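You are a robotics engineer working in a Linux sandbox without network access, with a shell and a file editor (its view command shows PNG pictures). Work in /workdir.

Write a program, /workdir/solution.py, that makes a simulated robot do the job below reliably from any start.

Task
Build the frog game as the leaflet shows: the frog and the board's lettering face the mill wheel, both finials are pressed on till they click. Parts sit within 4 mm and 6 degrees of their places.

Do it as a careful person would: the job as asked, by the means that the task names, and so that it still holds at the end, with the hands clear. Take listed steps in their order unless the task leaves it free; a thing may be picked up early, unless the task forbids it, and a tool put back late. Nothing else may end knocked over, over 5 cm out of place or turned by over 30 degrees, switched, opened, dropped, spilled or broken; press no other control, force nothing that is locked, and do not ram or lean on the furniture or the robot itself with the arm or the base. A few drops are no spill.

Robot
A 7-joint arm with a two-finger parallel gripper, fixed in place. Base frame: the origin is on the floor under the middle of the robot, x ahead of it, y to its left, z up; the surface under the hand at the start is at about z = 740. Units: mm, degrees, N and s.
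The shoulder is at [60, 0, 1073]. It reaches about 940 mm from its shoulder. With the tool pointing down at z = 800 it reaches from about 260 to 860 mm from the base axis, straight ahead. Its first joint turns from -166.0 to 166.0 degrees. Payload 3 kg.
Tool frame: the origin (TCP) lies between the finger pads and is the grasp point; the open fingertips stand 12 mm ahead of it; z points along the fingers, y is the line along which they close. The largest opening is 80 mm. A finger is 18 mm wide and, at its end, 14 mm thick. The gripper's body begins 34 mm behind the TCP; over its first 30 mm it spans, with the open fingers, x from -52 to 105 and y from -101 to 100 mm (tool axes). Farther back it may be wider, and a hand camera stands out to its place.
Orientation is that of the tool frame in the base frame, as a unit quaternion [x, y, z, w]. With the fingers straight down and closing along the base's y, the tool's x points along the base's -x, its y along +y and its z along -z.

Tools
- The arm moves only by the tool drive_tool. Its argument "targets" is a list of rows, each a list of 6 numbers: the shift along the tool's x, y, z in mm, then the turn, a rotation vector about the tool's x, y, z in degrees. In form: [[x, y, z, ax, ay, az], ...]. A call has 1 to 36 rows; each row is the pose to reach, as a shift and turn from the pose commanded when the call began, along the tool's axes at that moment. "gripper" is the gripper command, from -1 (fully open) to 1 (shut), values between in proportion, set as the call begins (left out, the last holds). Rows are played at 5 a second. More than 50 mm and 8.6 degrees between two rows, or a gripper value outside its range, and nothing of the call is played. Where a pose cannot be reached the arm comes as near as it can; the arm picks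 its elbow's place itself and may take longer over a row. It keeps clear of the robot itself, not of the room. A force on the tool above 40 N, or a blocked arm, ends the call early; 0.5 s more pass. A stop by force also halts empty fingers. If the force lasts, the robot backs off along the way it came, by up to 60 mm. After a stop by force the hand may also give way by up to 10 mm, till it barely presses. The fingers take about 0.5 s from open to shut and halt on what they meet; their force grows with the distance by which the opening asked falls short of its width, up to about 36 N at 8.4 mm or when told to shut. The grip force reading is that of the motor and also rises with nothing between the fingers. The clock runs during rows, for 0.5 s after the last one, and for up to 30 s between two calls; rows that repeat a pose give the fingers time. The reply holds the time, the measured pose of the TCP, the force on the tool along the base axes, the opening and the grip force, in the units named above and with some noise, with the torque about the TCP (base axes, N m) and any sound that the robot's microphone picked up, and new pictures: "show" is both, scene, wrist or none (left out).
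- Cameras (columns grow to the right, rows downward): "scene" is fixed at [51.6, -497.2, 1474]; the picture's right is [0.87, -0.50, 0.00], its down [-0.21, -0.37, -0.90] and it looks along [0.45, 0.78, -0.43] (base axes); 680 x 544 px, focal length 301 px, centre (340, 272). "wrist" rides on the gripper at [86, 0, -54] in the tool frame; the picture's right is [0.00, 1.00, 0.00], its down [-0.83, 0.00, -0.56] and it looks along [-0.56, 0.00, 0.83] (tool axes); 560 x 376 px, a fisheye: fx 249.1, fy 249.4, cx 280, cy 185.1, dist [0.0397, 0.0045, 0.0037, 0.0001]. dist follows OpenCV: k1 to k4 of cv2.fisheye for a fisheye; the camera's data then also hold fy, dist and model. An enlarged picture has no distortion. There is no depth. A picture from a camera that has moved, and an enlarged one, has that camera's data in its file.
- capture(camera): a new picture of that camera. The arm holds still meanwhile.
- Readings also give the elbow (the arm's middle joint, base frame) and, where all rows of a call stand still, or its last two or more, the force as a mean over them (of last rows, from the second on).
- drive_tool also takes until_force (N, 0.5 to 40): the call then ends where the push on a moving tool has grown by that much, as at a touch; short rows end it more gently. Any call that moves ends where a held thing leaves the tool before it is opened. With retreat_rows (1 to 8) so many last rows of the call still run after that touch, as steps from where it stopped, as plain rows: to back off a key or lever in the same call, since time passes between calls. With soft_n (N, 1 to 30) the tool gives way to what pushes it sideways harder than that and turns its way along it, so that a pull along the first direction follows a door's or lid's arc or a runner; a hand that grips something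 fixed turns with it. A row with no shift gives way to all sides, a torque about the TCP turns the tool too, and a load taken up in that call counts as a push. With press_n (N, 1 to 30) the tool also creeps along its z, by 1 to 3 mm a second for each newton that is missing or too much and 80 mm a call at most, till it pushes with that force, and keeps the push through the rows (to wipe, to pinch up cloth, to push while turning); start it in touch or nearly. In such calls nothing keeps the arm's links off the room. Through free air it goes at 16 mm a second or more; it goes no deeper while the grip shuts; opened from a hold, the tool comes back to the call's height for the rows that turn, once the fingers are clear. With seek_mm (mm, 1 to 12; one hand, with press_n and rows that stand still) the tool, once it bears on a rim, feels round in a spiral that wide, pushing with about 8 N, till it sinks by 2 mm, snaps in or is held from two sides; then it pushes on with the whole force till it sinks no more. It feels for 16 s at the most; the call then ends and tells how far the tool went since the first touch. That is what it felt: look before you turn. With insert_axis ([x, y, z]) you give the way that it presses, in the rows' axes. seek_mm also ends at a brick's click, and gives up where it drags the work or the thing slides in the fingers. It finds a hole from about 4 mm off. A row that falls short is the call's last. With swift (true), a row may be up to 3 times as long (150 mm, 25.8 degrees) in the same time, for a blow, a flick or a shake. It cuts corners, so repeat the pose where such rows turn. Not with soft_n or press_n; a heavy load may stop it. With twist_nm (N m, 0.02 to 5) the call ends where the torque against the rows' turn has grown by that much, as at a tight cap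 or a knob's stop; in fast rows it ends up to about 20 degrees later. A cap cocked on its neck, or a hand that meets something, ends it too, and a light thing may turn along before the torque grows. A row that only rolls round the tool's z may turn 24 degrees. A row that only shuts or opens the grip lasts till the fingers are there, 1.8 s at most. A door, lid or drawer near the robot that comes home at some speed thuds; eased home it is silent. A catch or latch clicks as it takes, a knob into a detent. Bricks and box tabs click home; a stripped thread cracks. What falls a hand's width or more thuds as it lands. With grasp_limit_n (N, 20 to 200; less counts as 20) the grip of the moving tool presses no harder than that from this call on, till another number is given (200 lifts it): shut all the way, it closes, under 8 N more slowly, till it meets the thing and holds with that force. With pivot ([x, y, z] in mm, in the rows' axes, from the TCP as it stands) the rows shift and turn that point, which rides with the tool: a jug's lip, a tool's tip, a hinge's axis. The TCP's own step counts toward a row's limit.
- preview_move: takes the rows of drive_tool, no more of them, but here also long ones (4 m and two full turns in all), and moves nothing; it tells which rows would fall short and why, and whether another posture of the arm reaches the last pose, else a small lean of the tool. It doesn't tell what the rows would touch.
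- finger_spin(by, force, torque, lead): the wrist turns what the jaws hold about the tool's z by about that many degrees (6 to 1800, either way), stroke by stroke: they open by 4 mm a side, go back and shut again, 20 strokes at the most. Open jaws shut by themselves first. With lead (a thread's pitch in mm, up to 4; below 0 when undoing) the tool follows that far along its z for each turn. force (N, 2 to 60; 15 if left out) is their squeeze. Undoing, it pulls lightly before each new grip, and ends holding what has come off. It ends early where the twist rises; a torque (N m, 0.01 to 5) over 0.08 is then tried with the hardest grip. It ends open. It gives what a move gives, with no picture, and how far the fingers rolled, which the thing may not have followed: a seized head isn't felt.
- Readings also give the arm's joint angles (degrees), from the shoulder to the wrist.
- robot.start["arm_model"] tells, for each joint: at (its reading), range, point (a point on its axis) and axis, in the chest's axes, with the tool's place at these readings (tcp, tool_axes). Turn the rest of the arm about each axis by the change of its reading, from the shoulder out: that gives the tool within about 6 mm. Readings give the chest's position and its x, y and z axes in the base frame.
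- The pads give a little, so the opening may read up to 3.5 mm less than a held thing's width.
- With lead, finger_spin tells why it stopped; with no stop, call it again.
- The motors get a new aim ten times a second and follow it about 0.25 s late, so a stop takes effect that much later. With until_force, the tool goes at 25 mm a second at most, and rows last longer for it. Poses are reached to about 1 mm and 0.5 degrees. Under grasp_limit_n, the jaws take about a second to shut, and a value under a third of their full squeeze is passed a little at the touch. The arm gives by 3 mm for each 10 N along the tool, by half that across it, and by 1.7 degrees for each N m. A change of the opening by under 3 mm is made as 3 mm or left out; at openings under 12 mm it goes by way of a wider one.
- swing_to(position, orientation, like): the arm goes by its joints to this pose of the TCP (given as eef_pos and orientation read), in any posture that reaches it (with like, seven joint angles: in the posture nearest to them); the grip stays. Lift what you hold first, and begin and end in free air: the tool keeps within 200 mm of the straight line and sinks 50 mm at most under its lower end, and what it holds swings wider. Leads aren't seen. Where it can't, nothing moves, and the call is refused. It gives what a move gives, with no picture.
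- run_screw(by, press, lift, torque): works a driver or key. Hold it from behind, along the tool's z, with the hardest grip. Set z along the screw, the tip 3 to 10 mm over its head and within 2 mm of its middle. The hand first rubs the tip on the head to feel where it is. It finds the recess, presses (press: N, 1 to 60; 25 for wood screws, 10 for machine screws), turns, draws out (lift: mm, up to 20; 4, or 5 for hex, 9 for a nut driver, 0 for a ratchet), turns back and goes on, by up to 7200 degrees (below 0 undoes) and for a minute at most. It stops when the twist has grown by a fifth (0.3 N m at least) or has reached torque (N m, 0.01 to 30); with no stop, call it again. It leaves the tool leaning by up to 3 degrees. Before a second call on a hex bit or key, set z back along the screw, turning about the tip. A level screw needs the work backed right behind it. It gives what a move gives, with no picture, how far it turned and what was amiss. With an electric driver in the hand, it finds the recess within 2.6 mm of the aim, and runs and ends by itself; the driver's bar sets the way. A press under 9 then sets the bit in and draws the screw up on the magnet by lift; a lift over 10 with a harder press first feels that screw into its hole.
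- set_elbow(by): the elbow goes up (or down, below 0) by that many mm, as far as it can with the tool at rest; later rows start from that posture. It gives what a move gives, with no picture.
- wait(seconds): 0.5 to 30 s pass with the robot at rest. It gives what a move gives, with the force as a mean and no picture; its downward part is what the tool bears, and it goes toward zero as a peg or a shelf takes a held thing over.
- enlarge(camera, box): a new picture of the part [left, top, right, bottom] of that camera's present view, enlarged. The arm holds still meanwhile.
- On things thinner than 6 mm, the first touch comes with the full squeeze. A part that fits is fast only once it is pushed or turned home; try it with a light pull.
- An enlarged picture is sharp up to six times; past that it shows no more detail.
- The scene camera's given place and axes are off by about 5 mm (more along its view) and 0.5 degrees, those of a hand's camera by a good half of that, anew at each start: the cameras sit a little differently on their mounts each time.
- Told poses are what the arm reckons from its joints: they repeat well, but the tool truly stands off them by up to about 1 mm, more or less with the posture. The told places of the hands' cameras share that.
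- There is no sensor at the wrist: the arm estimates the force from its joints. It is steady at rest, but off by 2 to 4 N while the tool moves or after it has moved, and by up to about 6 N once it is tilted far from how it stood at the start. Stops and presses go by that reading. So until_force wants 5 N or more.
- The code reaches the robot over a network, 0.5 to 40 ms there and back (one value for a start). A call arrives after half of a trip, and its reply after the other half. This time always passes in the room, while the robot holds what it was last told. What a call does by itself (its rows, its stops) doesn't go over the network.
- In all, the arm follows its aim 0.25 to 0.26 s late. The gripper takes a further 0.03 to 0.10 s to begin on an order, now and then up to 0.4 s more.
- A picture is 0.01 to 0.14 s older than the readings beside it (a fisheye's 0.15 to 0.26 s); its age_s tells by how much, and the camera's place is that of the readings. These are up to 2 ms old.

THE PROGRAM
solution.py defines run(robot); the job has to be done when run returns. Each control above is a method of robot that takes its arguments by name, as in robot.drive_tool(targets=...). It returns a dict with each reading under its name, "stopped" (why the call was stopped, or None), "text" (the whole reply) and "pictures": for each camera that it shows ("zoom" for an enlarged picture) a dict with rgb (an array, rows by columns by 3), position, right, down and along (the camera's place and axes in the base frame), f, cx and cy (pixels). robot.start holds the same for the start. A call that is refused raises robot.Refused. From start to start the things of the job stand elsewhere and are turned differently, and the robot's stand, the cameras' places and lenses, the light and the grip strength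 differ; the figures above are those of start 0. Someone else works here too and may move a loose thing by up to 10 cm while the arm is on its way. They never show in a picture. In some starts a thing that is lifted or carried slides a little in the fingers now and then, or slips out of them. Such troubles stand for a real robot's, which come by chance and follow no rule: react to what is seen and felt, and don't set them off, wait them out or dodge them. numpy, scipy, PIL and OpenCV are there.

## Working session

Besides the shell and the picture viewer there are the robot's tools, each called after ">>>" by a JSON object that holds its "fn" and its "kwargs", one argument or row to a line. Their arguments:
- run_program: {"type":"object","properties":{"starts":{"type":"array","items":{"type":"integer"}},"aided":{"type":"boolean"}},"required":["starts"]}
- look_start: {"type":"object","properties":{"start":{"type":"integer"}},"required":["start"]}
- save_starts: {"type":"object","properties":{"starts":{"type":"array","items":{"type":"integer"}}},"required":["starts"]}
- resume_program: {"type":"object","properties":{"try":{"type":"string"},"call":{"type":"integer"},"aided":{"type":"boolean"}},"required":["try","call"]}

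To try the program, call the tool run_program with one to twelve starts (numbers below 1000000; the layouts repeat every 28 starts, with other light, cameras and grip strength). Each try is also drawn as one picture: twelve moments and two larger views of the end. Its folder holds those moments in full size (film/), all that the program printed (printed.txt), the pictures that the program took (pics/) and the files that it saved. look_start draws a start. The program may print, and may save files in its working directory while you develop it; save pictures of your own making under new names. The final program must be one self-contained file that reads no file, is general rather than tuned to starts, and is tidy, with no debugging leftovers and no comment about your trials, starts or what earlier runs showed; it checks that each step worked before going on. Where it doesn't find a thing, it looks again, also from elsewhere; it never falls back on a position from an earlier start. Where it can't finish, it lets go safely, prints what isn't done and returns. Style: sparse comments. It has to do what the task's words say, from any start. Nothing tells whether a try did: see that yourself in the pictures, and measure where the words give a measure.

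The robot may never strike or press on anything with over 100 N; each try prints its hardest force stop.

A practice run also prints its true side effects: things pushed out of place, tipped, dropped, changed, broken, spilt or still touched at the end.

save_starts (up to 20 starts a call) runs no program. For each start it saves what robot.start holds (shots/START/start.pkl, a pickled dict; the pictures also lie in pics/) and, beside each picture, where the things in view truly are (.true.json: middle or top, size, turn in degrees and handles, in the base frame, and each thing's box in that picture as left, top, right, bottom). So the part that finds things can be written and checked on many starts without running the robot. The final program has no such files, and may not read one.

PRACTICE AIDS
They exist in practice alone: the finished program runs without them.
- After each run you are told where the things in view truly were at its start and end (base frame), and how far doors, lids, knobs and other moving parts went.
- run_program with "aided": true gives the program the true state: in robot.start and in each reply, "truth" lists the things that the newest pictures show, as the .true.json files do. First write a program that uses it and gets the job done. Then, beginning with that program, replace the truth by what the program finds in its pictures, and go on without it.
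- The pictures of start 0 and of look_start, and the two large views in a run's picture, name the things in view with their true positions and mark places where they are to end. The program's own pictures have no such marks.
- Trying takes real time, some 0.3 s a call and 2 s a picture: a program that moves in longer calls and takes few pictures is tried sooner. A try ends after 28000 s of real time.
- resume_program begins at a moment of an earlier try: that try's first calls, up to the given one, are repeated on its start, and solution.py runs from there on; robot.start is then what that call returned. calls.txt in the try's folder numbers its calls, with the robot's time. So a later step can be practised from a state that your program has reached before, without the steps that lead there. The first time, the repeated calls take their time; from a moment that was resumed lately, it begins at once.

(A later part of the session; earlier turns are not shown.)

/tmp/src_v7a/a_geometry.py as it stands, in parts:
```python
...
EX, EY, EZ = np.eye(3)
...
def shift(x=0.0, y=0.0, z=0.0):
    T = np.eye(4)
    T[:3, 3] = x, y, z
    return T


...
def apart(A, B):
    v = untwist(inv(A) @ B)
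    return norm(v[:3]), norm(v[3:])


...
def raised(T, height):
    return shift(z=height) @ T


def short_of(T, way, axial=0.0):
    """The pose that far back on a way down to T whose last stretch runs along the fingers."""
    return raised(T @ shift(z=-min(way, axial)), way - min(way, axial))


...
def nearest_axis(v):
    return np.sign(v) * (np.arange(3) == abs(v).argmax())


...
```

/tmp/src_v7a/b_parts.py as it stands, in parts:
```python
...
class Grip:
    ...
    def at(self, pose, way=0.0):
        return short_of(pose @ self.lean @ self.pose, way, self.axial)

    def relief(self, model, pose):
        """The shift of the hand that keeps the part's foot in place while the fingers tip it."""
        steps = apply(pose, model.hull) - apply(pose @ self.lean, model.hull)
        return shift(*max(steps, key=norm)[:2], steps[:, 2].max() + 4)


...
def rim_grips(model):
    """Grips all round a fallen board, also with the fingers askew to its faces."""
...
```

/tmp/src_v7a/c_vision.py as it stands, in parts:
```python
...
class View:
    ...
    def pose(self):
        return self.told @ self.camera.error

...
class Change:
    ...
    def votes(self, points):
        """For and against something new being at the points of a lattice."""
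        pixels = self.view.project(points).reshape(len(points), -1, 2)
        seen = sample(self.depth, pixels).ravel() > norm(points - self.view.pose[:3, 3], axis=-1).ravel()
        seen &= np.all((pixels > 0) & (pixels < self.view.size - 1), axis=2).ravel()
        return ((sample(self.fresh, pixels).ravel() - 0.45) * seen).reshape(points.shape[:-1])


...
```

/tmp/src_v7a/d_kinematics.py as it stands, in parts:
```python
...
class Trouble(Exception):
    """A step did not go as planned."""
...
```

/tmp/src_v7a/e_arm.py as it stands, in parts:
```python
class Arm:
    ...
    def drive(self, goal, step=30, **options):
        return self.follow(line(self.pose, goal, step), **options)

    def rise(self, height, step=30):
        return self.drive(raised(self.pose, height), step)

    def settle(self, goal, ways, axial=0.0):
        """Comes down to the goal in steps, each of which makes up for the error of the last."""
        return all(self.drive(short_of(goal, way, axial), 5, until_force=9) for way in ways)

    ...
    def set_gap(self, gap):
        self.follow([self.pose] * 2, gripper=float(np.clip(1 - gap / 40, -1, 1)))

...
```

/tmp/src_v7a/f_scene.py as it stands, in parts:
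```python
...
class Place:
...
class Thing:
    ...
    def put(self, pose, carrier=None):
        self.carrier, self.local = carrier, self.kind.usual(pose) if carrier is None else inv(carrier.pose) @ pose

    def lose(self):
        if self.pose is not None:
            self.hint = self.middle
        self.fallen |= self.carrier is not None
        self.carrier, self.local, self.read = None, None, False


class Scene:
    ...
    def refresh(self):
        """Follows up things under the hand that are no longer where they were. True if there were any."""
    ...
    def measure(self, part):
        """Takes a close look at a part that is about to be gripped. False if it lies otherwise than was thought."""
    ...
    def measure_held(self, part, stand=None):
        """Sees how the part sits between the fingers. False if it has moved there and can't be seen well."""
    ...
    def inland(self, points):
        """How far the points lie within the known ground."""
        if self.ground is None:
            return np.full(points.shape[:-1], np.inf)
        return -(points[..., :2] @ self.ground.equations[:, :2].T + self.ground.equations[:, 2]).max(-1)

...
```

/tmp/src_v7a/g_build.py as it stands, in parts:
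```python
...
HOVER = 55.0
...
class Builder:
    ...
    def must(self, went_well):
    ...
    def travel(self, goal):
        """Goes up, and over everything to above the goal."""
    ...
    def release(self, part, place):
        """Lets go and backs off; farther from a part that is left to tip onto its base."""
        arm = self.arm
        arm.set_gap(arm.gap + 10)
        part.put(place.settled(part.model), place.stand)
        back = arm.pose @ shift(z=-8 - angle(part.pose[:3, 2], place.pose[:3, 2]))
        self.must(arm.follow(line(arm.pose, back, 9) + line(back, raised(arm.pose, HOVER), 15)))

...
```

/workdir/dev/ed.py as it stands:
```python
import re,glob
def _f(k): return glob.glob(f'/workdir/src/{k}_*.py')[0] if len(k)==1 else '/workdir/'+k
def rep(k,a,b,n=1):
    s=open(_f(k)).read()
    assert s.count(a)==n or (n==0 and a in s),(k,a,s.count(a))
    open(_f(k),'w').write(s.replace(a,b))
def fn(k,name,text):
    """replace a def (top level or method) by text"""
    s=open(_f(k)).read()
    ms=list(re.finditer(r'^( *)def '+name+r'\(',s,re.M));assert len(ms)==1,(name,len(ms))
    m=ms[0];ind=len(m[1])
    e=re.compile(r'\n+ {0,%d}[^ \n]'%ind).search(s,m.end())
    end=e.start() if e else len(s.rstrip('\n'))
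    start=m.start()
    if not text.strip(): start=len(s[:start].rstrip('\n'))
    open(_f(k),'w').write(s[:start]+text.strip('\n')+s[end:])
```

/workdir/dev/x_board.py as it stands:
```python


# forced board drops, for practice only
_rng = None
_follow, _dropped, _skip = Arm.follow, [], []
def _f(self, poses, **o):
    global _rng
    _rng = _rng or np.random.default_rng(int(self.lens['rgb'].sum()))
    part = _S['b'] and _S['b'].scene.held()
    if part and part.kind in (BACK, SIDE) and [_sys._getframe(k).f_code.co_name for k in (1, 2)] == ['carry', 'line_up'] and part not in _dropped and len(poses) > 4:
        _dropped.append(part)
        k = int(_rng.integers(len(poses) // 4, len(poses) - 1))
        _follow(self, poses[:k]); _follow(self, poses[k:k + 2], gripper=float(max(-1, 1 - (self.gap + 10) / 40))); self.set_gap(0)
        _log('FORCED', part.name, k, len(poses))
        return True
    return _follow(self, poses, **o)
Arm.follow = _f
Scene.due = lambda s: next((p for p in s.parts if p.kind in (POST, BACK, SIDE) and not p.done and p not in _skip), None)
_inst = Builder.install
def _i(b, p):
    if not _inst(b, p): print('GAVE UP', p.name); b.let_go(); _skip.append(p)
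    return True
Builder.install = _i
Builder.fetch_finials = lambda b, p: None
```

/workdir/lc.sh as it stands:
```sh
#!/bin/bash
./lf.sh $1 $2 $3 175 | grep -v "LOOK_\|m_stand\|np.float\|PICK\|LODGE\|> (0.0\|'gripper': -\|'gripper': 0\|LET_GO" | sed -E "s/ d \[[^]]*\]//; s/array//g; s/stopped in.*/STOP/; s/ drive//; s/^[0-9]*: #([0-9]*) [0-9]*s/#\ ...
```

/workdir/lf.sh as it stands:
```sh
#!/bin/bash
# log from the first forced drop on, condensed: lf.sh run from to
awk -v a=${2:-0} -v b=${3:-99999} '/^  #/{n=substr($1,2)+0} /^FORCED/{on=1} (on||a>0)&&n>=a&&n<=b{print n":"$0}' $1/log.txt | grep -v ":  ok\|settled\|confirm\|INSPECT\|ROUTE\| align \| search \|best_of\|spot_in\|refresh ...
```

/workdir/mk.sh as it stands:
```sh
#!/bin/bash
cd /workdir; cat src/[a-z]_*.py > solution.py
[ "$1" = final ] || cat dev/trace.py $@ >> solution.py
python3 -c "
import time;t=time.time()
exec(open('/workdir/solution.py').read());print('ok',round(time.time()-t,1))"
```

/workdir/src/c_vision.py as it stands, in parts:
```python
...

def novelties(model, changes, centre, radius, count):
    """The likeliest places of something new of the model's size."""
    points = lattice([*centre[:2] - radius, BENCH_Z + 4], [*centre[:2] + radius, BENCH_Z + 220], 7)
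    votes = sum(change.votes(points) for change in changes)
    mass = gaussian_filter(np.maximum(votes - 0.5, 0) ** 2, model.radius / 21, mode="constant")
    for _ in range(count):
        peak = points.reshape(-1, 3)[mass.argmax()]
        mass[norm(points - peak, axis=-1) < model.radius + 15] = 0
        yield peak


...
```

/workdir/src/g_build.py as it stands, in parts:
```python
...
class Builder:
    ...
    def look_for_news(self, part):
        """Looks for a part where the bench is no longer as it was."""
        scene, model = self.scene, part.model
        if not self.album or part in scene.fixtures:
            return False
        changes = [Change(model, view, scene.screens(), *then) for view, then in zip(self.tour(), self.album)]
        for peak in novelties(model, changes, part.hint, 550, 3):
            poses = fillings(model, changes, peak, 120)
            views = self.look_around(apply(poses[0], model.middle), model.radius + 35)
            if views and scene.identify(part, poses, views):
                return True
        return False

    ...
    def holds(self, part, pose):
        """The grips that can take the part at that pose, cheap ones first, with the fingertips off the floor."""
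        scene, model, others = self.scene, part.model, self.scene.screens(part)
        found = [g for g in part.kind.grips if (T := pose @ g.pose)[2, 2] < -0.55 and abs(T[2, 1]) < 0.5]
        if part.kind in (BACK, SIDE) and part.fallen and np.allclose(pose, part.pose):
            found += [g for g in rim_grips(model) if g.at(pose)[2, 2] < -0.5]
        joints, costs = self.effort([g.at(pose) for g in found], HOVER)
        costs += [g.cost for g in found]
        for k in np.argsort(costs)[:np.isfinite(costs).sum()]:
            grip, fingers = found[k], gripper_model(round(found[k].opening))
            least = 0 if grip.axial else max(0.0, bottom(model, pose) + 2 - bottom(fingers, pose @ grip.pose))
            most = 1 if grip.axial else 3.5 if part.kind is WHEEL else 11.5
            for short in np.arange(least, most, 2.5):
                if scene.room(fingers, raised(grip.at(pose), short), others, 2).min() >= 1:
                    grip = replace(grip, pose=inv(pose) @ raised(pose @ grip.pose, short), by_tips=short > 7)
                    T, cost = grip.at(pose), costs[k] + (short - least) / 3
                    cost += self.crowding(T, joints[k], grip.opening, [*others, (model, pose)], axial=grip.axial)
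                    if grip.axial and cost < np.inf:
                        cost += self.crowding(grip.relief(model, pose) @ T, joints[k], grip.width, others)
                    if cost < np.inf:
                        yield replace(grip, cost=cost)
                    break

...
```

```bash
cd /workdir && cat > /tmp/e.py <<'E'
exec(open('/workdir/dev/ed.py').read())
rep('c','def novelties(model, changes, centre, radius, count):\n    """The likeliest places of something new of the model\'s size."""',
 'def novelties(model, changes, centre, radius, count, possible):\n    """The likeliest of the possible places for something new of the model\'s size."""')
rep('c','    votes = sum(change.votes(points) for change in changes)\n    mass','    votes = sum(change.votes(points) for change in changes) * possible(points)\n    mass')
rep('g','novelties(model, changes, part.hint, 550, 3):','novelties(model, changes, part.hint, 550, 3, lambda points: scene.inland(points) > -200):')
rep('g','''            found += [g for g in rim_grips(model)''','''            found = [g for g in found if g.width > 8 or abs(g.at(pose)[2, 1]) < 0.1]
            found += [g for g in rim_grips(model)''')
fn('g','pick','''
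    def grasp(self, part, grip):
        """Goes in from the hover and shuts the fingers on the part, or else backs out again."""
        arm, trouble = self.arm, "the hand met something on its way to it"
        if arm.settle(grip.at(part.pose), (35, 4, 0), grip.axial):
            if grip.by_tips:
                arm.drive(raised(arm.pose, -6), 1, until_force=6)
                arm.rise(0.8)
            arm.set_gap(0)
            shut = arm.pose
            if grip.axial and arm.gap > 3:
                arm.drive(grip.relief(part.model, part.pose) @ shut, 3)
            if abs(arm.gap - grip.width) <= 3.5:
                return inv(grip.pose) if grip.axial else inv(shut) @ part.pose @ grip.lean
            trouble = "the fingers did not close on it"
            arm.drive(shut, 3, until_force=9)
            arm.set_gap(grip.opening)
        arm.drive(short_of(arm.pose, 35, grip.axial), 6)
        if part.fallen:
            part.lose()
        raise Trouble(trouble)

    def pick(self, part, grip):
        arm, scene = self.arm, self.scene
        self.travel(grip.at(part.pose, grip.axial))
        if scene.refresh():
            return
        self.must(arm.drive(grip.at(part.pose, HOVER), 12, gripper=1 - grip.opening / 40))
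        if not scene.measure(part):
            return
        gripped, place = self.grasp(part, grip), Place(part.carrier, part.local, 0)
        part.put(arm.pose @ gripped, arm)
        way = 24 * (part.pose[:3, :3] @ nearest_axis(part.pose[2, :3]) if place.stand else EZ)
        start, fallen = arm.pose, part.fallen
        part.gripped, part.fallen = gripped, False
        self.must(arm.drive(shift(*way) @ start, 6))
        scene.measure_held(part, place.stand)
        if apart(inv(gripped), inv(part.local))[0] > 7 and not fallen and part.regrips < 3:
            part.regrips += 1
            arm.drive(start, 3, until_force=7)
            self.release(part, place)
            part.lose()
            raise Trouble("it slid in the fingers")
''')
E
python3 /tmp/e.py && awk 'length>120' src/*.py; ./mk.sh dev/x_board.py; grep -n "def lattice" -A5 src/a_geometry.py; ls runs | tail -8; du -sh runs; df -h /workdir | tail -1
```

```text
[0] ok 1.1
100:def lattice(low, high, step):
101-    return np.stack(np.meshgrid(*(np.arange(a, b, step) for a, b in zip(low, high)), indexing="ij"), axis=-1)
102-
103-
104-class Solid:
105-    """A convex piece. One without a colour only hides and blocks other things."""
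034_start110
034_start111
035_start60
035_start61
036_start60
036_start61
036_start62
036_start63
7.0G	runs
/dev/vda        252G  8.4G   73G  11% /
```

```bash
cd /workdir && diff -r /tmp/src_v7a src | head -120; tail -3 solution.py
```

```text
diff -r /tmp/src_v7a/c_vision.py src/c_vision.py
329,330c329,330
< def novelties(model, changes, centre, radius, count):
<     """The likeliest places of something new of the model's size."""
---
> def novelties(model, changes, centre, radius, count, possible):
>     """The likeliest of the possible places for something new of the model's size."""
332c332
<     votes = sum(change.votes(points) for change in changes)
---
>     votes = sum(change.votes(points) for change in changes) * possible(points)
diff -r /tmp/src_v7a/g_build.py src/g_build.py
126c126
<         for peak in novelties(model, changes, part.hint, 550, 3):
---
>         for peak in novelties(model, changes, part.hint, 550, 3, lambda points: scene.inland(points) > -200):
244a245
>             found = [g for g in found if g.width > 8 or abs(g.at(pose)[2, 1]) < 0.1]
318a320,340
>     def grasp(self, part, grip):
>         """Goes in from the hover and shuts the fingers on the part, or else backs out again."""
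>         arm, trouble = self.arm, "the hand met something on its way to it"
>         if arm.settle(grip.at(part.pose), (35, 4, 0), grip.axial):
>             if grip.by_tips:
>                 arm.drive(raised(arm.pose, -6), 1, until_force=6)
>                 arm.rise(0.8)
>             arm.set_gap(0)
>             shut = arm.pose
>             if grip.axial and arm.gap > 3:
>                 arm.drive(grip.relief(part.model, part.pose) @ shut, 3)
>             if abs(arm.gap - grip.width) <= 3.5:
>                 return inv(grip.pose) if grip.axial else inv(shut) @ part.pose @ grip.lean
>             trouble = "the fingers did not close on it"
>             arm.drive(shut, 3, until_force=9)
>             arm.set_gap(grip.opening)
>         arm.drive(short_of(arm.pose, 35, grip.axial), 6)
>         if part.fallen:
>             part.lose()
>         raise Trouble(trouble)
> 
327,341c349
<         if not arm.settle(grip.at(part.pose), (35, 4, 0), grip.axial):
<             arm.drive(short_of(arm.pose, 25, grip.axial), 6)
<             raise Trouble("the hand met something on its way to it")
<         if grip.by_tips:
<             arm.drive(raised(arm.pose, -6), 1, until_force=6)
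<             arm.rise(0.8)
<         arm.set_gap(0)
<         gripped = inv(arm.pose) @ part.pose @ grip.lean
<         if grip.axial:
<             arm.drive(grip.relief(part.model, part.pose) @ arm.pose, 3)
<         if abs(arm.gap - grip.width) > 3.5:
<             arm.set_gap(grip.opening)
<             arm.drive(short_of(arm.pose, 35, grip.axial), 6)
<             raise Trouble("the fingers did not close on it")
<         place = Place(part.carrier, part.local, 0)
---
>         gripped, place = self.grasp(part, grip), Place(part.carrier, part.local, 0)
    return True
Builder.install = _i
Builder.fetch_finials = lambda b, p: None
```

```bash
cd /workdir && cat > /tmp/e.py <<'E'
exec(open('/workdir/dev/ed.py').read())
rep('g','arm.drive(shut, 3, until_force=9)','arm.drive(shut, 3)')
E
python3 /tmp/e.py && ./mk.sh dev/x_board.py
```

```text
[0] ok 0.8
```

>>> {"fn": "run_program", "kwargs": {
  "starts": [60,61,62,63],
  "aided": true
}}

```text
start 60: the program ran to its end; ended at 1430 s after 1029 calls; force stops 0; side effects: fg back on the floor; picture: runs/037_start60/film.png
truly, at the start (base frame, mm): game table middle [297.0, 618.0, 791.0], turned 139.0 degrees; corner post middle [514.0, 499.0, 808.0], turned -20.0 degrees; hoop middle [504.0, 444.0, 779.0], turned -20.0 degrees; corner post middle [570.0, 479.0, 808.0], turned -20.0 degrees; hoop middle [588.0, 413.0, 779.0], turned -20.0 degrees; back board middle [30.0, 825.0, 807.0], turned 40.0 degrees; side board middle [64.0, 785.0, 794.0], turned -50.0 degrees; side board middle [97.0, 746.0, 794.0], turned -50.0 degrees; frog middle [352.0, 372.0, 777.0], turned 138.0 degrees; mill wheel middle [331.0, 296.0, 754.0], turned -43.0 degrees; finial middle [504.0, 314.0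, 754.0], turned 152.0 degrees; finial middle [416.0, 227.0, 754.0], turned 120.0 degrees
truly, at the end (base frame, mm): game table middle [299.0, 617.0, 791.0], turned 140.0 degrees; corner post middle [341.0, 462.0, 853.0], turned -128.0 degrees; hoop middle [504.0, 445.0, 779.0], turned -21.0 degrees; corner post middle [139.0, 632.0, 853.0], turned 50.0 degrees; hoop middle [588.0, 413.0, 779.0], turned -20.0 degrees; back board middle [-155.0, 443.0, 4.0], turned 144.0 degrees; side board middle [138.0, 708.0, 755.0], turned 119.0 degrees; side board middle [78.0, 663.0, 761.0], turned 94.0 degrees; frog middle [352.0, 372.0, 777.0], turned 138.0 degrees; mill wheel middle [331.0, 296.0, 754.0], turned -43.0 degrees; finial middle [504.0, 314.0, 754.0], turned 152.0 degrees; finial middle [416.0, 227.0, 754.0], turned 120.0 degrees; leaflet middle [489.0, 838.0, 873.0], turned -49.0 degrees; board rack middle [62.0, 796.0, 753.0], turned -59.0 degrees
[174] back board: it slipped out of the fingers
[233] back board: its lettering can't be seen
[258] back board: its lettering can't be seen
[282] back board: its lettering can't be seen
[306] back board: its lettering can't be seen
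[331] back board: its lettering can't be seen
[356] back board: its lettering can't be seen
[381] back board: its lettering can't be seen
[381] GAVE UP back board
[400] side board: it slipped out of the fingers
[481] side board: it turned in the fingers
[512] side board: it turned in the fingers
[546] side board: it turned in the fingers
[578] side board: it turned in the fingers
[656] side board: it turned in the fingers
[709] side board: it turned in the fingers
[811] side board: it doesn't go into its place
[811] GAVE UP side board
[833] side board: it is not where it was
[859] side board: it slipped out of the fingers
[954] side board: the board rack is not where it was
[968] side board: the board rack is not where it was
[979] side board: the board rack is not where it was
[993] side board: the board rack is not where it was
[1004] side board: the board rack is not where it was
[1018] side board: the board rack is not where it was
[1018] GAVE UP side board
[1029] Not done: frog, mill wheel, hoop, hoop, back board, side board, side board, finial, finial.
[1029] end 1430s real 2118s cpu 351s

start 61: the program ran to its end; ended at 1129 s after 629 calls; force stops 0; side effects: fg side2 on the floor; fg side1 was dropped, not set down; fg side2 was dropped, not set down; fg back was dropped, not set down; picture: runs/037_start61/film.png
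truly, at the start (base frame, mm): game table middle [297.0, 533.0, 791.0], turned 44.0 degrees; corner post middle [599.0, 424.0, 808.0], turned -48.0 degrees; hoop middle [565.0, 380.0, 779.0], turned -48.0 degrees; corner post middle [639.0, 379.0, 808.0], turned -48.0 degrees; hoop middle [625.0, 312.0, 779.0], turned -48.0 degrees; back board middle [132.0, 762.0, 807.0], turned 24.0 degrees; side board middle [153.0, 715.0, 794.0], turned -66.0 degrees; side board middle [174.0, 667.0, 794.0], turned -66.0 degrees; frog middle [519.0, 481.0, 777.0], turned 72.0 degrees; mill wheel middle [555.0, 68.0, 754.0], turned -87.0 degrees; finial middle [515.0, 166.0, 754.0], turned 154.0 degrees; finial middle [676.0, 237.0, 754.0], turned 165.0 degrees; board rack middle [153.0, 715.0, 753.0], turned -66.0 degrees
truly, at the end (base frame, mm): game table middle [297.0, 533.0, 791.0], turned 44.0 degrees; corner post middle [138.0, 507.0, 853.0], turned -135.0 degrees; hoop middle [565.0, 380.0, 779.0], turned -48.0 degrees; corner post middle [328.0, 690.0, 853.0], turned -46.0 degrees; hoop middle [625.0, 312.0, 779.0], turned -48.0 degrees; back board middle [233.0, 599.0, 869.0], turned 44.0 degrees; side board middle [20.0, 667.0, 771.0], turned 138.0 degrees; side board middle [-173.0, 284.0, 4.0], turned 126.0 degrees; frog middle [519.0, 481.0, 777.0], turned 72.0 degrees; mill wheel middle [555.0, 68.0, 754.0], turned -87.0 degrees; finial middle [515.0, 166.0, 754.0], turned 154.0 degrees; finial middle [676.0, 237.0, 754.0], turned 165.0 degrees; board rack middle [80.0, 655.0, 753.0], turned -41.0 degrees; leaflet middle [624.0, 667.0, 873.0], turned -35.0 degrees
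[155] back board: it slipped out of the fingers
[252] side board: it is not where it was
[281] side board: it slipped out of the fingers
[403] side board: there is no way to get at it
[454] side board: there is no way to get at it
[454] GAVE UP side board
[461] side board: it is not where it was
[490] side board: it slipped out of the fingers
[572] side board: it turned in the fingers
[610] side board: there is no way to get at it
[617] side board: it is not where it was
[617] GAVE UP side board
[629] Not done: frog, mill wheel, hoop, hoop, side board, side board, finial, finial.
[629] end 1128s real 1847s cpu 484s

start 62: the program ran to its end; ended at 2619 s after 1499 calls; force stops 0; side effects: none; picture: runs/037_start62/film.png
truly, at the start (base frame, mm): game table middle [382.0, 575.0, 791.0], turned 27.0 degrees; corner post middle [673.0, 467.0, 808.0], turned -46.0 degrees; hoop middle [641.0, 422.0, 779.0], turned -46.0 degrees; corner post middle [715.0, 424.0, 808.0], turned -46.0 degrees; hoop middle [703.0, 357.0, 779.0], turned -46.0 degrees; back board middle [174.0, 804.0, 807.0], turned 29.0 degrees; side board middle [200.0, 758.0, 794.0], turned -61.0 degrees; side board middle [225.0, 713.0, 794.0], turned -61.0 degrees; frog middle [558.0, 207.0, 777.0], turned 54.0 degrees; mill wheel middle [752.0, 199.0, 754.0], turned -31.0 degrees; finial middle [664.0, 270.0, 754.0], turned -157.0 degrees; finial middle [439.0, 348.0, 754.0], turned 82.0 degrees
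truly, at the end (base frame, mm): game table middle [382.0, 575.0, 791.0], turned 27.0 degrees; corner post middle [222.0, 598.0, 853.0], turned 28.0 degrees; hoop middle [641.0, 422.0, 779.0], turned -46.0 degrees; corner post middle [458.0, 717.0, 853.0], turned -63.0 degrees; hoop middle [703.0, 357.0, 779.0], turned -46.0 degrees; back board middle [296.0, 722.0, 764.0], turned 28.0 degrees; side board middle [342.0, 729.0, 766.0], turned -61.0 degrees; side board middle [58.0, 708.0, 744.0], turned -41.0 degrees; frog middle [558.0, 207.0, 777.0], turned 54.0 degrees; mill wheel middle [752.0, 199.0, 754.0], turned -31.0 degrees; finial middle [664.0, 270.0, 754.0], turned -157.0 degrees; finial middle [439.0, 348.0, 754.0], turned 82.0 degrees; board rack middle [198.0, 761.0, 753.0], turned -61.0 degrees; leaflet middle [574.0, 849.0, 873.0], turned -48.0 degrees
[136] back board: it slipped out of the fingers
[297] back board: the board rack is not where it was
[309] back board: the board rack is not where it was
[457] side board: it slipped out of the fingers
[542] back board: it is not in its place
[542] corner post: it is not in its place
[694] back board: there is no way to get at it
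[736] back board: there is no way to get at it
[736] GAVE UP back board
[1242] side board: pushing did not move it
[1337] side board: there is no way to get at it
[1373] side board: there is no way to get at it
[1373] GAVE UP side board
[1380] side board: it is not where it was
[1409] side board: it slipped out of the fingers
[1454] side board: there is no way to get at it
[1489] side board: there is no way to get at it
[1489] GAVE UP side board
[1499] Not done: frog, mill wheel, hoop, hoop, back board, side board, side board, finial, finial.
[1499] end 2619s real 3294s cpu 813s

start 63: the program ran to its end; ended at 1732 s after 965 calls; force stops 0; side effects: none; picture: runs/037_start63/film.png
truly, at the start (base frame, mm): game table middle [354.0, 464.0, 791.0], turned -54.0 degrees; corner post middle [514.0, 292.0, 808.0], turned -38.0 degrees; hoop middle [488.0, 243.0, 779.0], turned -38.0 degrees; corner post middle [561.0, 256.0, 808.0], turned -38.0 degrees; hoop middle [559.0, 188.0, 779.0], turned -38.0 degrees; back board middle [85.0, 666.0, 807.0], turned 78.0 degrees; side board middle [136.0, 655.0, 794.0], turned -12.0 degrees; side board middle [187.0, 644.0, 794.0], turned -12.0 degrees; frog middle [260.0, 290.0, 777.0], turned 81.0 degrees; mill wheel middle [761.0, 185.0, 754.0], turned 131.0 degrees; finial middle [587.0, 69.0, 754.0], turned -77.0 degrees; finial middle [490.0, 120.0, 754.0], turned 129.0 degrees; post holder middle [542.0, 239.0, 751.0], turned -38.0 degrees
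truly, at the end (base frame, mm): game table middle [354.0, 464.0, 791.0], turned -54.0 degrees; corner post middle [351.0, 625.0, 853.0], turned 36.0 degrees; hoop middle [488.0, 243.0, 779.0], turned -38.0 degrees; corner post middle [507.0, 412.0, 853.0], turned -144.0 degrees; hoop middle [559.0, 188.0, 779.0], turned -38.0 degrees; back board middle [429.0, 519.0, 869.0], turned -54.0 degrees; side board middle [705.0, 403.0, 744.0], turned 86.0 degrees; side board middle [276.0, 570.0, 856.0], turned -54.0 degrees; frog middle [260.0, 290.0, 777.0], turned 81.0 degrees; mill wheel middle [761.0, 185.0, 754.0], turned 131.0 degrees; finial middle [587.0, 69.0, 754.0], turned -77.0 degrees; finial middle [490.0, 120.0, 754.0], turned 129.0 degrees; leaflet middle [563.0, 675.0, 873.0], turned -54.0 degrees; board rack middle [143.0, 689.0, 753.0], turned -9.0 degrees
[210] back board: it slipped out of the fingers
[335] side board: it slipped out of the fingers
[431] side board: it slipped out of the fingers
[491] side board: the fingers did not close on it
[539] side board: the fingers did not close on it
[588] side board: the fingers did not close on it
[823] side board: the fingers did not close on it
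[945] side board: there is no place to put it
[945] GAVE UP side board
[965] Not done: frog, mill wheel, hoop, hoop, side board, finial, finial.
[965] end 1732s real 2365s cpu 653s
```

```bash
cd /workdir && ./lc.sh runs/037_start60 170 235 | head -30; echo ......; ./lc.sh runs/037_start60 398 550 | head -70
```

```text
#173 2 {G} [200.8,600.4,1035.0] F [0.1,2.3,0.4] g 0.0 sound thud,thud
173:FORCED back 17 22
174:PRINT back: it slipped out of the fingers
203:READ_BOARD back
230:PRINT back: its lettering can't be seen
230:READ_BOARD back
......
#399 2 {G} [182.1,721.0,1003.7] F [0.8,0.6,-1.5] g 0.0 
399:FORCED side 10 31
400:PRINT side: it slipped out of the fingers
429: -> (11.9,[ 0.,-53.2,37.6],[-0.,0.36,-0.93],[ 0.,-1.,-0.],36,'AX56','game table',[398.,532.,810.]) 0.5s
440: FIT87 m side q=0.41 n=934 [ 77. 722. 769.] 100/91 tr [-12. 19.1 0.6] -59/90
#445 2 {G} [32.9,691.4,781.9] F [0.6,0.3,9.3] g 17.9 
448: FIT90 m_held side q=0.41 n=194 [ 82. 768. 851.] -72/38 tr [-22.1 6.8 -18.4] 108/143
448:SLID from 0.23 n=174 False
455: FIT92 m_held side q=0.53 n=52 [404. 540. 942.] 140/27 tr [2.5 2. 7.6] -40/158
455:SLID from 0.26 n=93 False
455:SHOW side
461: FIT93 m_held side q=0.41 n=230 [ 74. 850. 1051.] -9/1 tr [ 0.1 -4.9 -23.1] 170/158
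461:SLID from 0.19 n=208 True
468: FIT95 m_held side q=0.29 n=120 [398. 533. 977.] 139/0 tr [ 2.1 3.2 -22.4] -41/159
#476 36 {7} [439.9,581.6,873.7] F [1.8,2.5,0.9] g 7.0 STOP
477:SHOW side
479: FIT96 m_held side q=0.46 n=249 [ 99. 828. 1011.] -41/27 tr [ 7.9 6.9 -19. ] 138/131
479:SLID from 0.18 n=286 True
479:PRINT side: it turned in the fingers
486: FIT98 m_held side q=0.59 n=86 [392. 526. 956.] 139/13 tr [ 5.3 6. -1.6] -41/159
486:SLID from 0.40 n=78 False
486:SHOW side
492: FIT99 m_held side q=0.63 n=239 [ 53. 730. 1026.] 169/1 tr [ -0.6 -0.5 -22.2] -11/158
492:SLID from 0.21 n=284 True
499: FIT101 m_held side q=0.65 n=74 [397. 532. 976.] 139/1 tr [ -0.8 0.7 -22.4] -41/159
#507 36 {7} [436.1,575.7,937.1] F [-0.5,2.2,1.5] g 7.0 STOP
508:SHOW side
510: FIT102 m_held side q=0.67 n=149 [ 54. 736. 995.] 169/10 tr [ -2.8 -8. -21.6] -11/150
510:SLID from 0.30 n=183 True
510:PRINT side: it turned in the fingers
520: FIT106 m_held side q=0.66 n=100 [391. 525. 948.] 139/8 tr [2.6 4.4 5.6] -41/159
520:SLID from 0.73 n=50 False
520:SHOW side
526: FIT107 m_held side q=0.22 n=281 [ 50. 743. 998.] 169/8 tr [0.1 5.3 4.9] -11/159
533: FIT109 m_held side q=0.57 n=102 [397. 532. 976.] 139/1 tr [3.6 4.9 4.7] -41/152
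#541 36 {7} [441.1,581.8,927.0] F [0.6,3.9,3.3] g 7.0 STOP
542:SHOW side
544: FIT110 m_held side q=0.39 n=160 [ 50. 751. 1011.] 169/10 tr [ -2.3 -9. -20.6] -11/151
544:SLID from 0.22 n=302 True
544:PRINT side: it turned in the fingers
```

View /workdir/runs/037_start60/film.png

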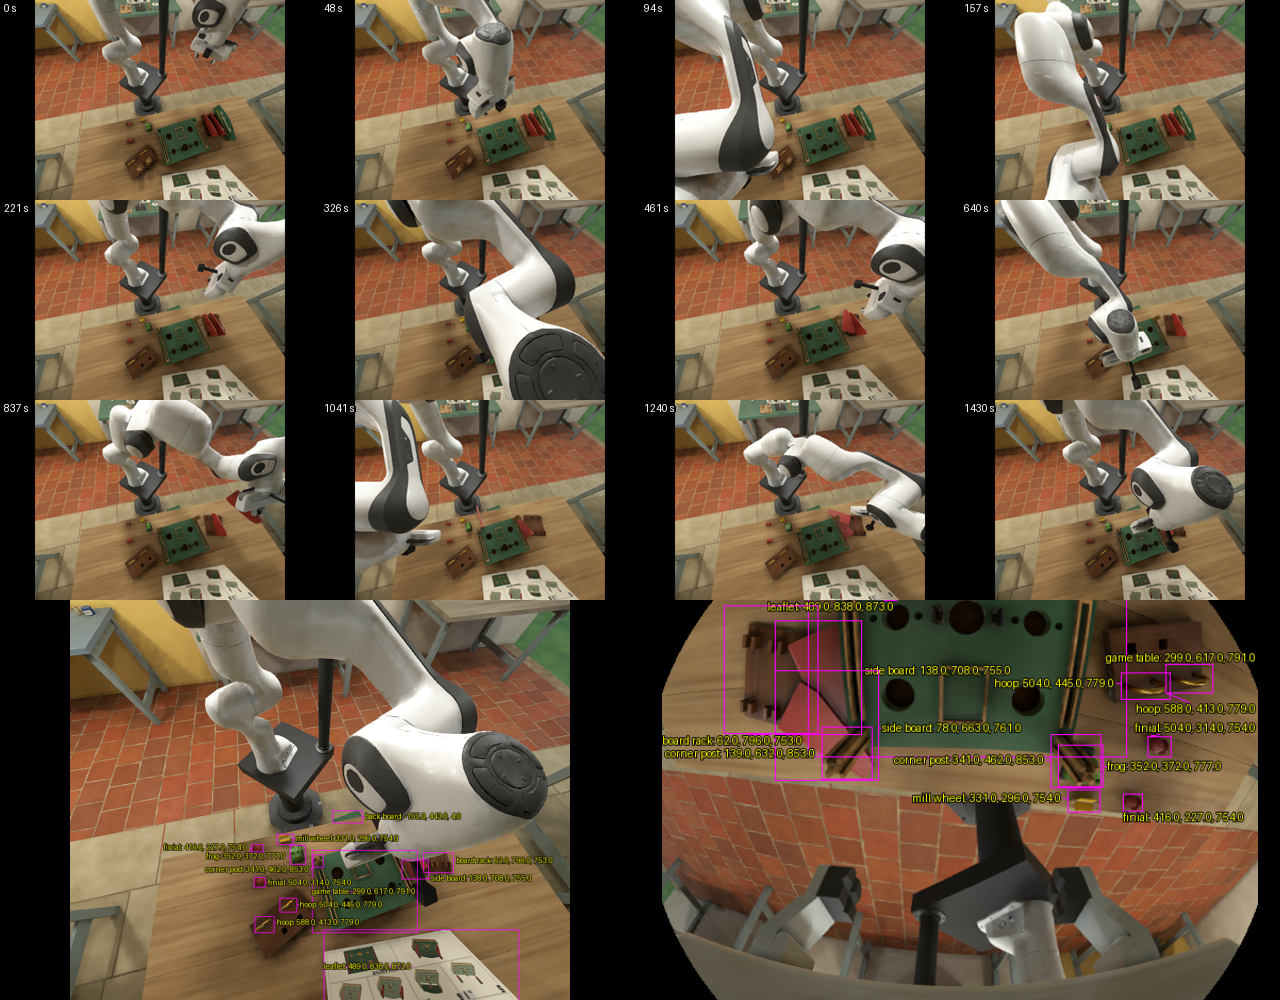

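```bash
cd /workdir && ./lc.sh runs/037_start63 428 965 | head -60; echo ......; ./lc.sh runs/037_start61 488 620 | head -40
```

```text
#430 2 {G} [212.6,485.1,943.8] F [0.4,0.2,0.5] g 0.0 
430:FORCED side 10 26
431:PRINT side: it slipped out of the fingers
468: -> (13.1,[ 0.,17.7,65.6],[ 0.,0.02,-1. ],[ 0.,-1.,-0.],39,'AX56','game table',[432.,357.,810.]) 0.8s
483: FIT168 m side q=0.56 n=943 [117. 536. 760.] -94/87 tr [0.5 0.6 0.1] -102/89
#488 2 {G} [97.4,559.4,769.8] F [0.1,1.6,0.2] g 0.0 
491:PRINT side: the fingers did not close on it
525: -> (24.4,[-0.,76.3,69.5],[-0.,-0.77,-0.64],[-0.,1.,-1.],43,'AX56',None,[677.,458.,740.]) 22.3s
531: FIT184 m side q=0.59 n=939 [130. 542. 760.] -102/92 tr [ 0.6 0.2 -0.3] -102/92
#536 2 {G} [105.0,625.5,786.8] F [1.8,1.1,10.4] g 0.0 
539:PRINT side: the fingers did not close on it
574: -> (25.0,[-0.,76.3,39.8],[-0.,-0.77,-0.64],[ 0.,-1.,1.],43,'AX56',None,[677.,458.,740.]) 22.7s
580: FIT200 m side q=0.62 n=943 [127. 533. 759.] -95/91 tr [ 0.6 -0.2 0.2] -102/92
#585 2 {G} [127.1,616.2,785.5] F [0.3,2.3,10.9] g 0.0 
588:PRINT side: the fingers did not close on it
622: -> None 41.9s
622:NUDGE side
625: FIT215 m side q=0.65 n=936 [130. 519. 758.] -100/92 tr [-0.2 0.2 0.4] -102/93
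629: FIT218 m side q=0.60 n=944 [130. 519. 758.] -95/92 tr [-0.1 -0.1 0.5] -102/93
668:NUDGE side
671: FIT234 m side q=0.62 n=942 [127. 495. 748.] -102/91 tr [ 0.3 0.6 -0.1] -102/91
675: FIT237 m side q=0.55 n=950 [127. 495. 748.] -74/90 tr [0.3 0.6 0. ] -102/91
714:NUDGE side
717: FIT253 m side q=0.66 n=950 [122. 479. 744.] 19/88 tr [ 0.2 0.3 -0.4] 103/90
721: FIT256 m side q=0.60 n=958 [122. 479. 744.] 57/90 tr [0.4 0.2 0.1] 103/90
761:NUDGE side
764: FIT272 m side q=0.66 n=952 [112. 471. 744.] -67/90 tr [ 0.3 0.5 -0.1] 109/90
768: FIT275 m side q=0.59 n=960 [112. 471. 744.] 34/90 tr [0.4 0.2 0. ] 109/90
807: -> (24.0,[ 12.3,-56.,26. ],[-0.94,0.34,-0. ],[-0.,-1.,0.],64,0.0,None,[723.,458.,744.]) 40.2s
813: FIT291 m side q=0.61 n=960 [100. 469. 744.] 37/90 tr [ 0.2 -0.3 -0. ] 102/90
#818 6 {6} [127.9,416.3,754.9] F [-0.4,-0.4,0.9] g 63.8 STOP
#820 2 {G} [127.2,416.4,755.4] F [-0.4,-1.1,-1.9] g 0.0 
823:PRINT side: the fingers did not close on it
857:NUDGE side
860: FIT307 m side q=0.71 n=856 [ 89. 519. 744.] 41/90 tr [ 0.7 0.2 -0.1] 95/90
864: FIT310 m side q=0.61 n=835 [ 89. 519. 744.] -166/91 tr [ 0.6 0.2 -0.2] 95/90
904: -> (22.3,[ 10.,-55.,26.],[-1.,0.,-0.],[-0.,-1.,0.],64,0.0,None,[743.,378.,744.]) 39.9s
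910: FIT326 m side q=0.69 n=864 [ 65. 521. 744.] -152/90 tr [0.7 0. 0.1] 93/90
#915 2 {G} [84.5,466.3,754.4] F [0.6,-0.5,0.1] g 51.1 
917: FIT329 m_held side q=0.43 n=269 [ 66. 522. 769.] -94/90 tr [ 0.7 0.6 -1.6] -179/91
917:SLID from 0.37 n=261 True
917: -> (15.4,[ 9.9,-55.,25.1],[-1.,-0.02,-0.01],[ 0.,-1.,-0.],0,0.0,None,[743.,378.,744.]) 0.0s
925: FIT330 m_held side q=0.29 n=243 [697. 386. 791.] -88/89 tr [ 5.9 -3.5 -8.4] -94/89
925:SLID from 0.10 n=271 True
925: -> (14.3,[ 17.9,-61.4,25.3],[-0.89,-0.46,-0.02],[ 0.,-1.,-0.],0,0.0,None,[743.,378.,744.]) 39.0s
932: FIT331 m_held side q=0.21 n=135 [698. 363. 773.] -115/90 tr [ 4.9 7.6 -10.1] 102/94
932:SLID from 0.15 n=172 False
932:SHOW side
936: FIT332 m_held side q=0.30 n=221 [578. 283. 957.] 42/90 tr [ 4.2 -3.7 -9.1] 42/94
936:SLID from 0.19 n=217 True
943: FIT339 m_held side q=0.25 n=62 [698. 358. 802.] -88/89 tr [ 5.4 22.7 -40.5] 102/93
943:SLID from 0.13 n=162 False
943: -> None 37.6s
943:PRINT side: there is no place to put it
943:PRINT GAVE UP side
#947 36 {7} [719.1,344.3,861.2] F [3.6,0.1,0.4] g 48.7 
#948 27 {7} [718.7,344.9,758.8] F [2.8,-1.2,1.4] g 48.5 STOP
965:PRINT Not done: frog,mill wheel,hoop,hoop,side,finial,finial.
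965:PRINT end 1732s real 2365s cpu 653s
......
#489 2 {G} [189.0,701.5,1003.0] F [0.3,0.5,-0.1] g 0.0 
489:FORCED side 7 22
490:PRINT side: it slipped out of the fingers
531: -> (11.6,[-0.,-6.,9.2],[0.,0.64,0.77],[-0.,-1.,1.],39,'AX42','board rack',[ 66.,675.,833.]) 24.2s
544: FIT179 m side q=0.59 n=967 [ 88. 605. 755.] 78/116 tr [ 0.6 -0.4 -0.5] 78/116
#549 2 {G} [69.8,639.3,774.8] F [-1.0,0.9,4.6] g 21.4 
552: FIT182 m_held side q=0.61 n=192 [122. 570. 827.] 121/149 tr [-0.7 0.6 0.1] 121/149
552:SLID from 0.15 n=142 True
552: -> None 36.3s
559: FIT184 m_held side q=0.63 n=258 [129. 763. 813.] 116/159 tr [ 1.3 -0.9 3.4] 116/159
559:SLID from 0.44 n=259 True
#567 21 {7} [105.7,752.7,813.4] F [-0.6,1.5,0.8] g 7.7 STOP
568:SHOW side
570: FIT185 m_held side q=0.70 n=299 [135. 765. 982.] 114/150 tr [ 1.1 -0.8 2.5] 114/149
570:SLID from 0.12 n=264 True
570:PRINT side: it turned in the fingers
570: -> None 35.5s
577: FIT187 m_held side q=0.62 n=285 [131. 763. 815.] 115/159 tr [ 1.3 -0.8 3.2] 114/159
#585 21 {7} [108.9,752.2,810.8] F [0.2,1.3,-0.2] g 7.7 STOP
587:NUDGE side
590: FIT189 m side q=0.80 n=176 [133. 763. 771.] 115/159 tr [-1.8 -1.3 0.3] 115/159
605:NUDGE side
605:PRINT side: there is no way to get at it
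605:NUDGE side
616: FIT200 m side q=0.03 n=236 [-335. 831. 744.] 21/90 tr [ 355. -164. 26.9] 138/159
616:PRINT side: it is not where it was
616:PRINT GAVE UP side
```

View /workdir/runs/037_start63/film.png

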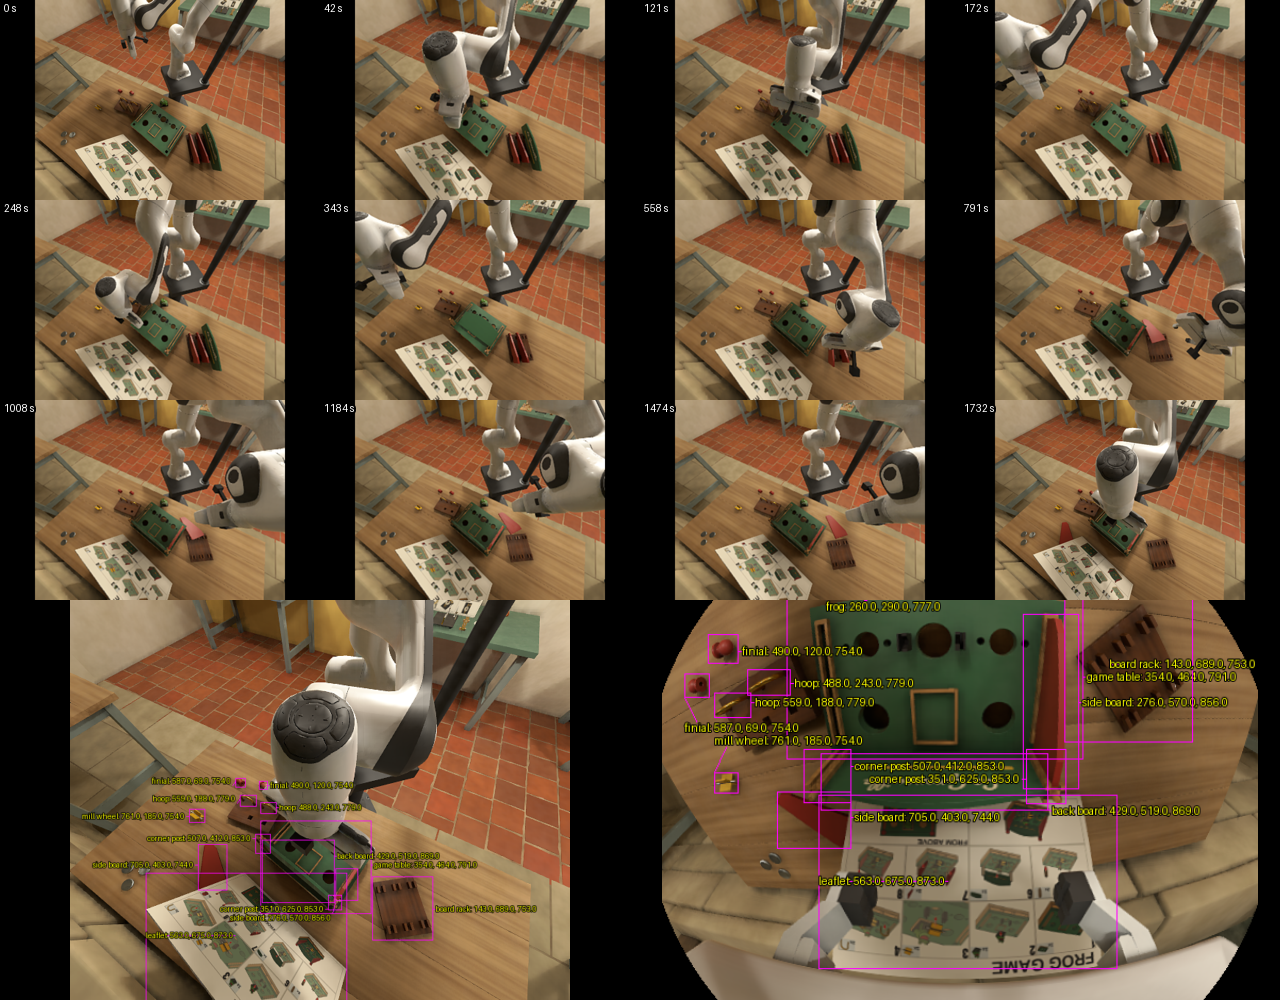

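```bash
cd /workdir && for r in runs/03[567]_*; do awk -v r=$r '/^  -> /{ax=""; if(match($0,/AX[0-9]+/)) ax=substr($0,RSTART,RLENGTH)} /gripper.: 1.0/&&ax!=""{g=$0; sub(/.* g /,"",g); pend=ax" shut at "g; ax=""} pend!=""&&/PRINT|measure_held/{print r, pend, ($0~/PRINT/?$0:"held"); pend=""}' $r/log.txt; done; ./lc.sh runs/037_start62 134 560 | head -60
```

```text
runs/035_start60 AX42 shut at 20.7  held
runs/035_start61 AX14 shut at 8.0  held
runs/036_start60 AX56 shut at 19.9  PRINT side board: it slipped out of the fingers
runs/036_start60 AX56 shut at 20.7  held
runs/036_start60 AX56 shut at 0.0  PRINT side board: the fingers did not close on it
runs/036_start60 AX56 shut at 19.5  held
runs/036_start61 AX0 shut at 8.0  held
runs/036_start61 AX42 shut at 0.0  PRINT side board: the fingers did not close on it
runs/036_start61 AX42 shut at 0.0  PRINT side board: the fingers did not close on it
runs/036_start61 AX42 shut at 0.0  PRINT side board: the fingers did not close on it
runs/036_start61 AX42 shut at 13.9  held
runs/036_start62 AX28 shut at 16.1  held
runs/037_start60 AX56 shut at 17.9  held
runs/037_start60 AX28 shut at 9.8  held
runs/037_start61 AX0 shut at 8.0  held
runs/037_start61 AX42 shut at 21.4  held
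runs/037_start63 AX28 shut at 15.8  held
runs/037_start63 AX56 shut at 0.0  PRINT side board: the fingers did not close on it
runs/037_start63 AX56 shut at 0.0  PRINT side board: the fingers did not close on it
runs/037_start63 AX56 shut at 0.0  PRINT side board: the fingers did not close on it
#135 2 {G} [341.1,656.4,1036.6] F [-0.3,-1.3,-0.8] g 0.0 
135:FORCED back 15 17
136:PRINT back: it slipped out of the fingers
144:UNCONFIRMED 0
178:READ_BOARD back
178: -> (0.3,[ 0.,-0.,99.],[-0.,-0.,-1.],[ 1.,-0.,-0.],22,0.0,'game table',[340.,658.,810.]) 0.5s
191: FIT46 m back q=0.49 n=1261 [304. 676. 798.] 28/0 tr [ 0.1 -0.4 1. ] 28/0
#196 2 {G} [308.0,678.7,839.1] F [-1.6,0.9,-0.7] g 8.1 
198: FIT49 m_held back q=0.69 n=103 [309. 679. 822.] 28/0 tr [-4.5 -2.3 -0. ] 28/0
205: FIT55 m_held back q=0.54 n=105 [340. 657. 989.] 27/1 tr [-4.1 -2.2 0.6] 27/1
#213 36 {7} [340.6,657.9,912.7] F [2.6,1.0,0.8] g 8.1 STOP
214:SHOW back
216: FIT56 m_held back q=0.74 n=427 [ 694. 416. 1001.] -93/3 tr [-0.4 -1.3 -2.1] -93/3
216:SLID from 0.30 n=432 True
223: FIT58 m_held back q=0.59 n=120 [328. 652. 984.] 27/3 tr [13.7 5.9 2.5] 27/1
223:SLID from 0.49 n=104 False
#231 36 {7} [357.6,667.6,1007.2] F [-4.9,-2.5,1.5] g 8.1 STOP
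234: FIT60 m_held back q=0.59 n=120 [339. 659. 990.] 27/1 tr [12.5 5.5 2.4] 27/5
#242 36 {7} [360.2,668.0,972.3] F [-1.5,-0.4,2.1] g 7.8 STOP
245: FIT62 m_held back q=0.45 n=34 [354. 665. 986.] 28/27 tr [17.2 7.3 7.1] 27/25
245:SLID from 0.10 n=120 False
245: -> (0.4,[26.2,-0.9,96.7],[-0.54,-0.01,-0.84],[ 1.,-0.,-1.],0,0.0,'board rack',[126.,777.,747.]) 2.9s
254: FIT67 m_held back q=0.52 n=339 [109. 768. 851.] -151/1 tr [ 0.2 1.1 -1.2] -151/2
254:SLID from 0.27 n=220 True
#262 21 {7} [117.0,774.7,864.2] F [-0.6,-1.5,-2.2] g 8.1 STOP
263:SHOW back
266: FIT68 m_held back q=0.65 n=405 [ 697. 419. 1000.] -117/1 tr [-1.1 -0.9 -1.4] -118/1
273: FIT71 m_held back q=0.67 n=180 [121. 777. 851.] -147/1 tr [ 0.3 0.7 -1.3] -148/0
#281 21 {7} [115.6,774.7,864.2] F [-0.8,-1.9,-0.4] g 8.1 STOP
284: FIT74 m_held back q=0.54 n=331 [122. 778. 852.] -148/0 tr [ 0.4 0.3 -1. ] -148/1
#292 22 {7} [112.6,771.9,864.5] F [0.0,-3.0,0.3] g 8.1 STOP
295:PRINT back: the board rack is not where it was
301: -> (0.4,[ 5.8,-0.6,97.2],[-0.52,0.01,-0.85],[ 1.,-0.,-1.],0,0.0,'board rack',[126.,777.,747.]) 2.8s
307:PRINT back: the board rack is not where it was
313: -> (0.4,[ 5.8,-0.6,97.2],[-0.52,0.01,-0.85],[ 1.,-0.,-1.],0,0.0,'board rack',[126.,779.,747.]) 2.9s
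319: FIT85 m_held back q=0.68 n=183 [125. 779. 851.] -151/0 tr [ 0.6 0.2 -0.9] -151/1
#327 20 {7} [117.3,773.7,851.5] F [1.2,-2.2,-0.2] g 8.1 STOP
328:SHOW back
331: FIT86 m_held back q=0.71 n=447 [ 699. 421. 1002.] -118/6 tr [-1.2 -1.8 -1.1] -118/7
331:SLID from 0.10 n=397 True
338: FIT88 m_held back q=0.71 n=213 [121. 776. 849.] -148/0 tr [-0.1 -0. 1.5] -148/0
338:SLID from 0.47 n=215 False
#346 21 {7} [121.9,775.7,846.1] F [0.3,-2.3,-1.0] g 8.1 STOP
348: -> (0.4,[ 0.,0.,99.],[ 0.,-0.,-1.],[-1.,0.,-0.],22,0.0,'game table',[340.,658.,809.]) 0.2s
355: FIT90 m back q=0.64 n=194 [127. 779. 806.] -151/0 tr [-0.2 -0.5 1.1] -152/0
#361 2 {G} [127.8,779.6,845.8] F [-0.1,1.1,-1.2] g 8.1 
363: FIT91 m_held back q=0.71 n=200 [127. 780. 830.] -151/0 tr [-0.8 -0.5 1.4] -151/0
370: FIT98 m_held back q=0.64 n=110 [351. 663. 987.] 26/9 tr [-10. -5.3 3.7] 27/1
370:SLID from 0.52 n=101 False
370:SHOW back
376: FIT99 m_held back q=0.68 n=304 [ 695. 415. 1024.] 57/0 tr [-0.3 -1.9 -3.1] 56/0
376:SLID from 0.26 n=326 True
383: FIT101 m_held back q=0.63 n=111 [341. 658. 984.] 26/8 tr [-2.4 -1.6 1.7] 27/0
383:SLID from 0.49 n=101 False
#391 36 {7} [332.0,653.5,921.6] F [-0.7,1.5,0.4] g 8.1 STOP
392:SHOW back
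394: FIT102 m_held back q=0.77 n=342 [ 698. 419. 1002.] 57/7 tr [-1.5 -2.4 -1.9] 57/7
394:SLID from 0.27 n=350 True
401: FIT104 m_held back q=0.65 n=110 [338. 657. 985.] 27/7 tr [-1.4 -1.3 2.7] 27/1
401:SLID from 0.49 n=102 False
```

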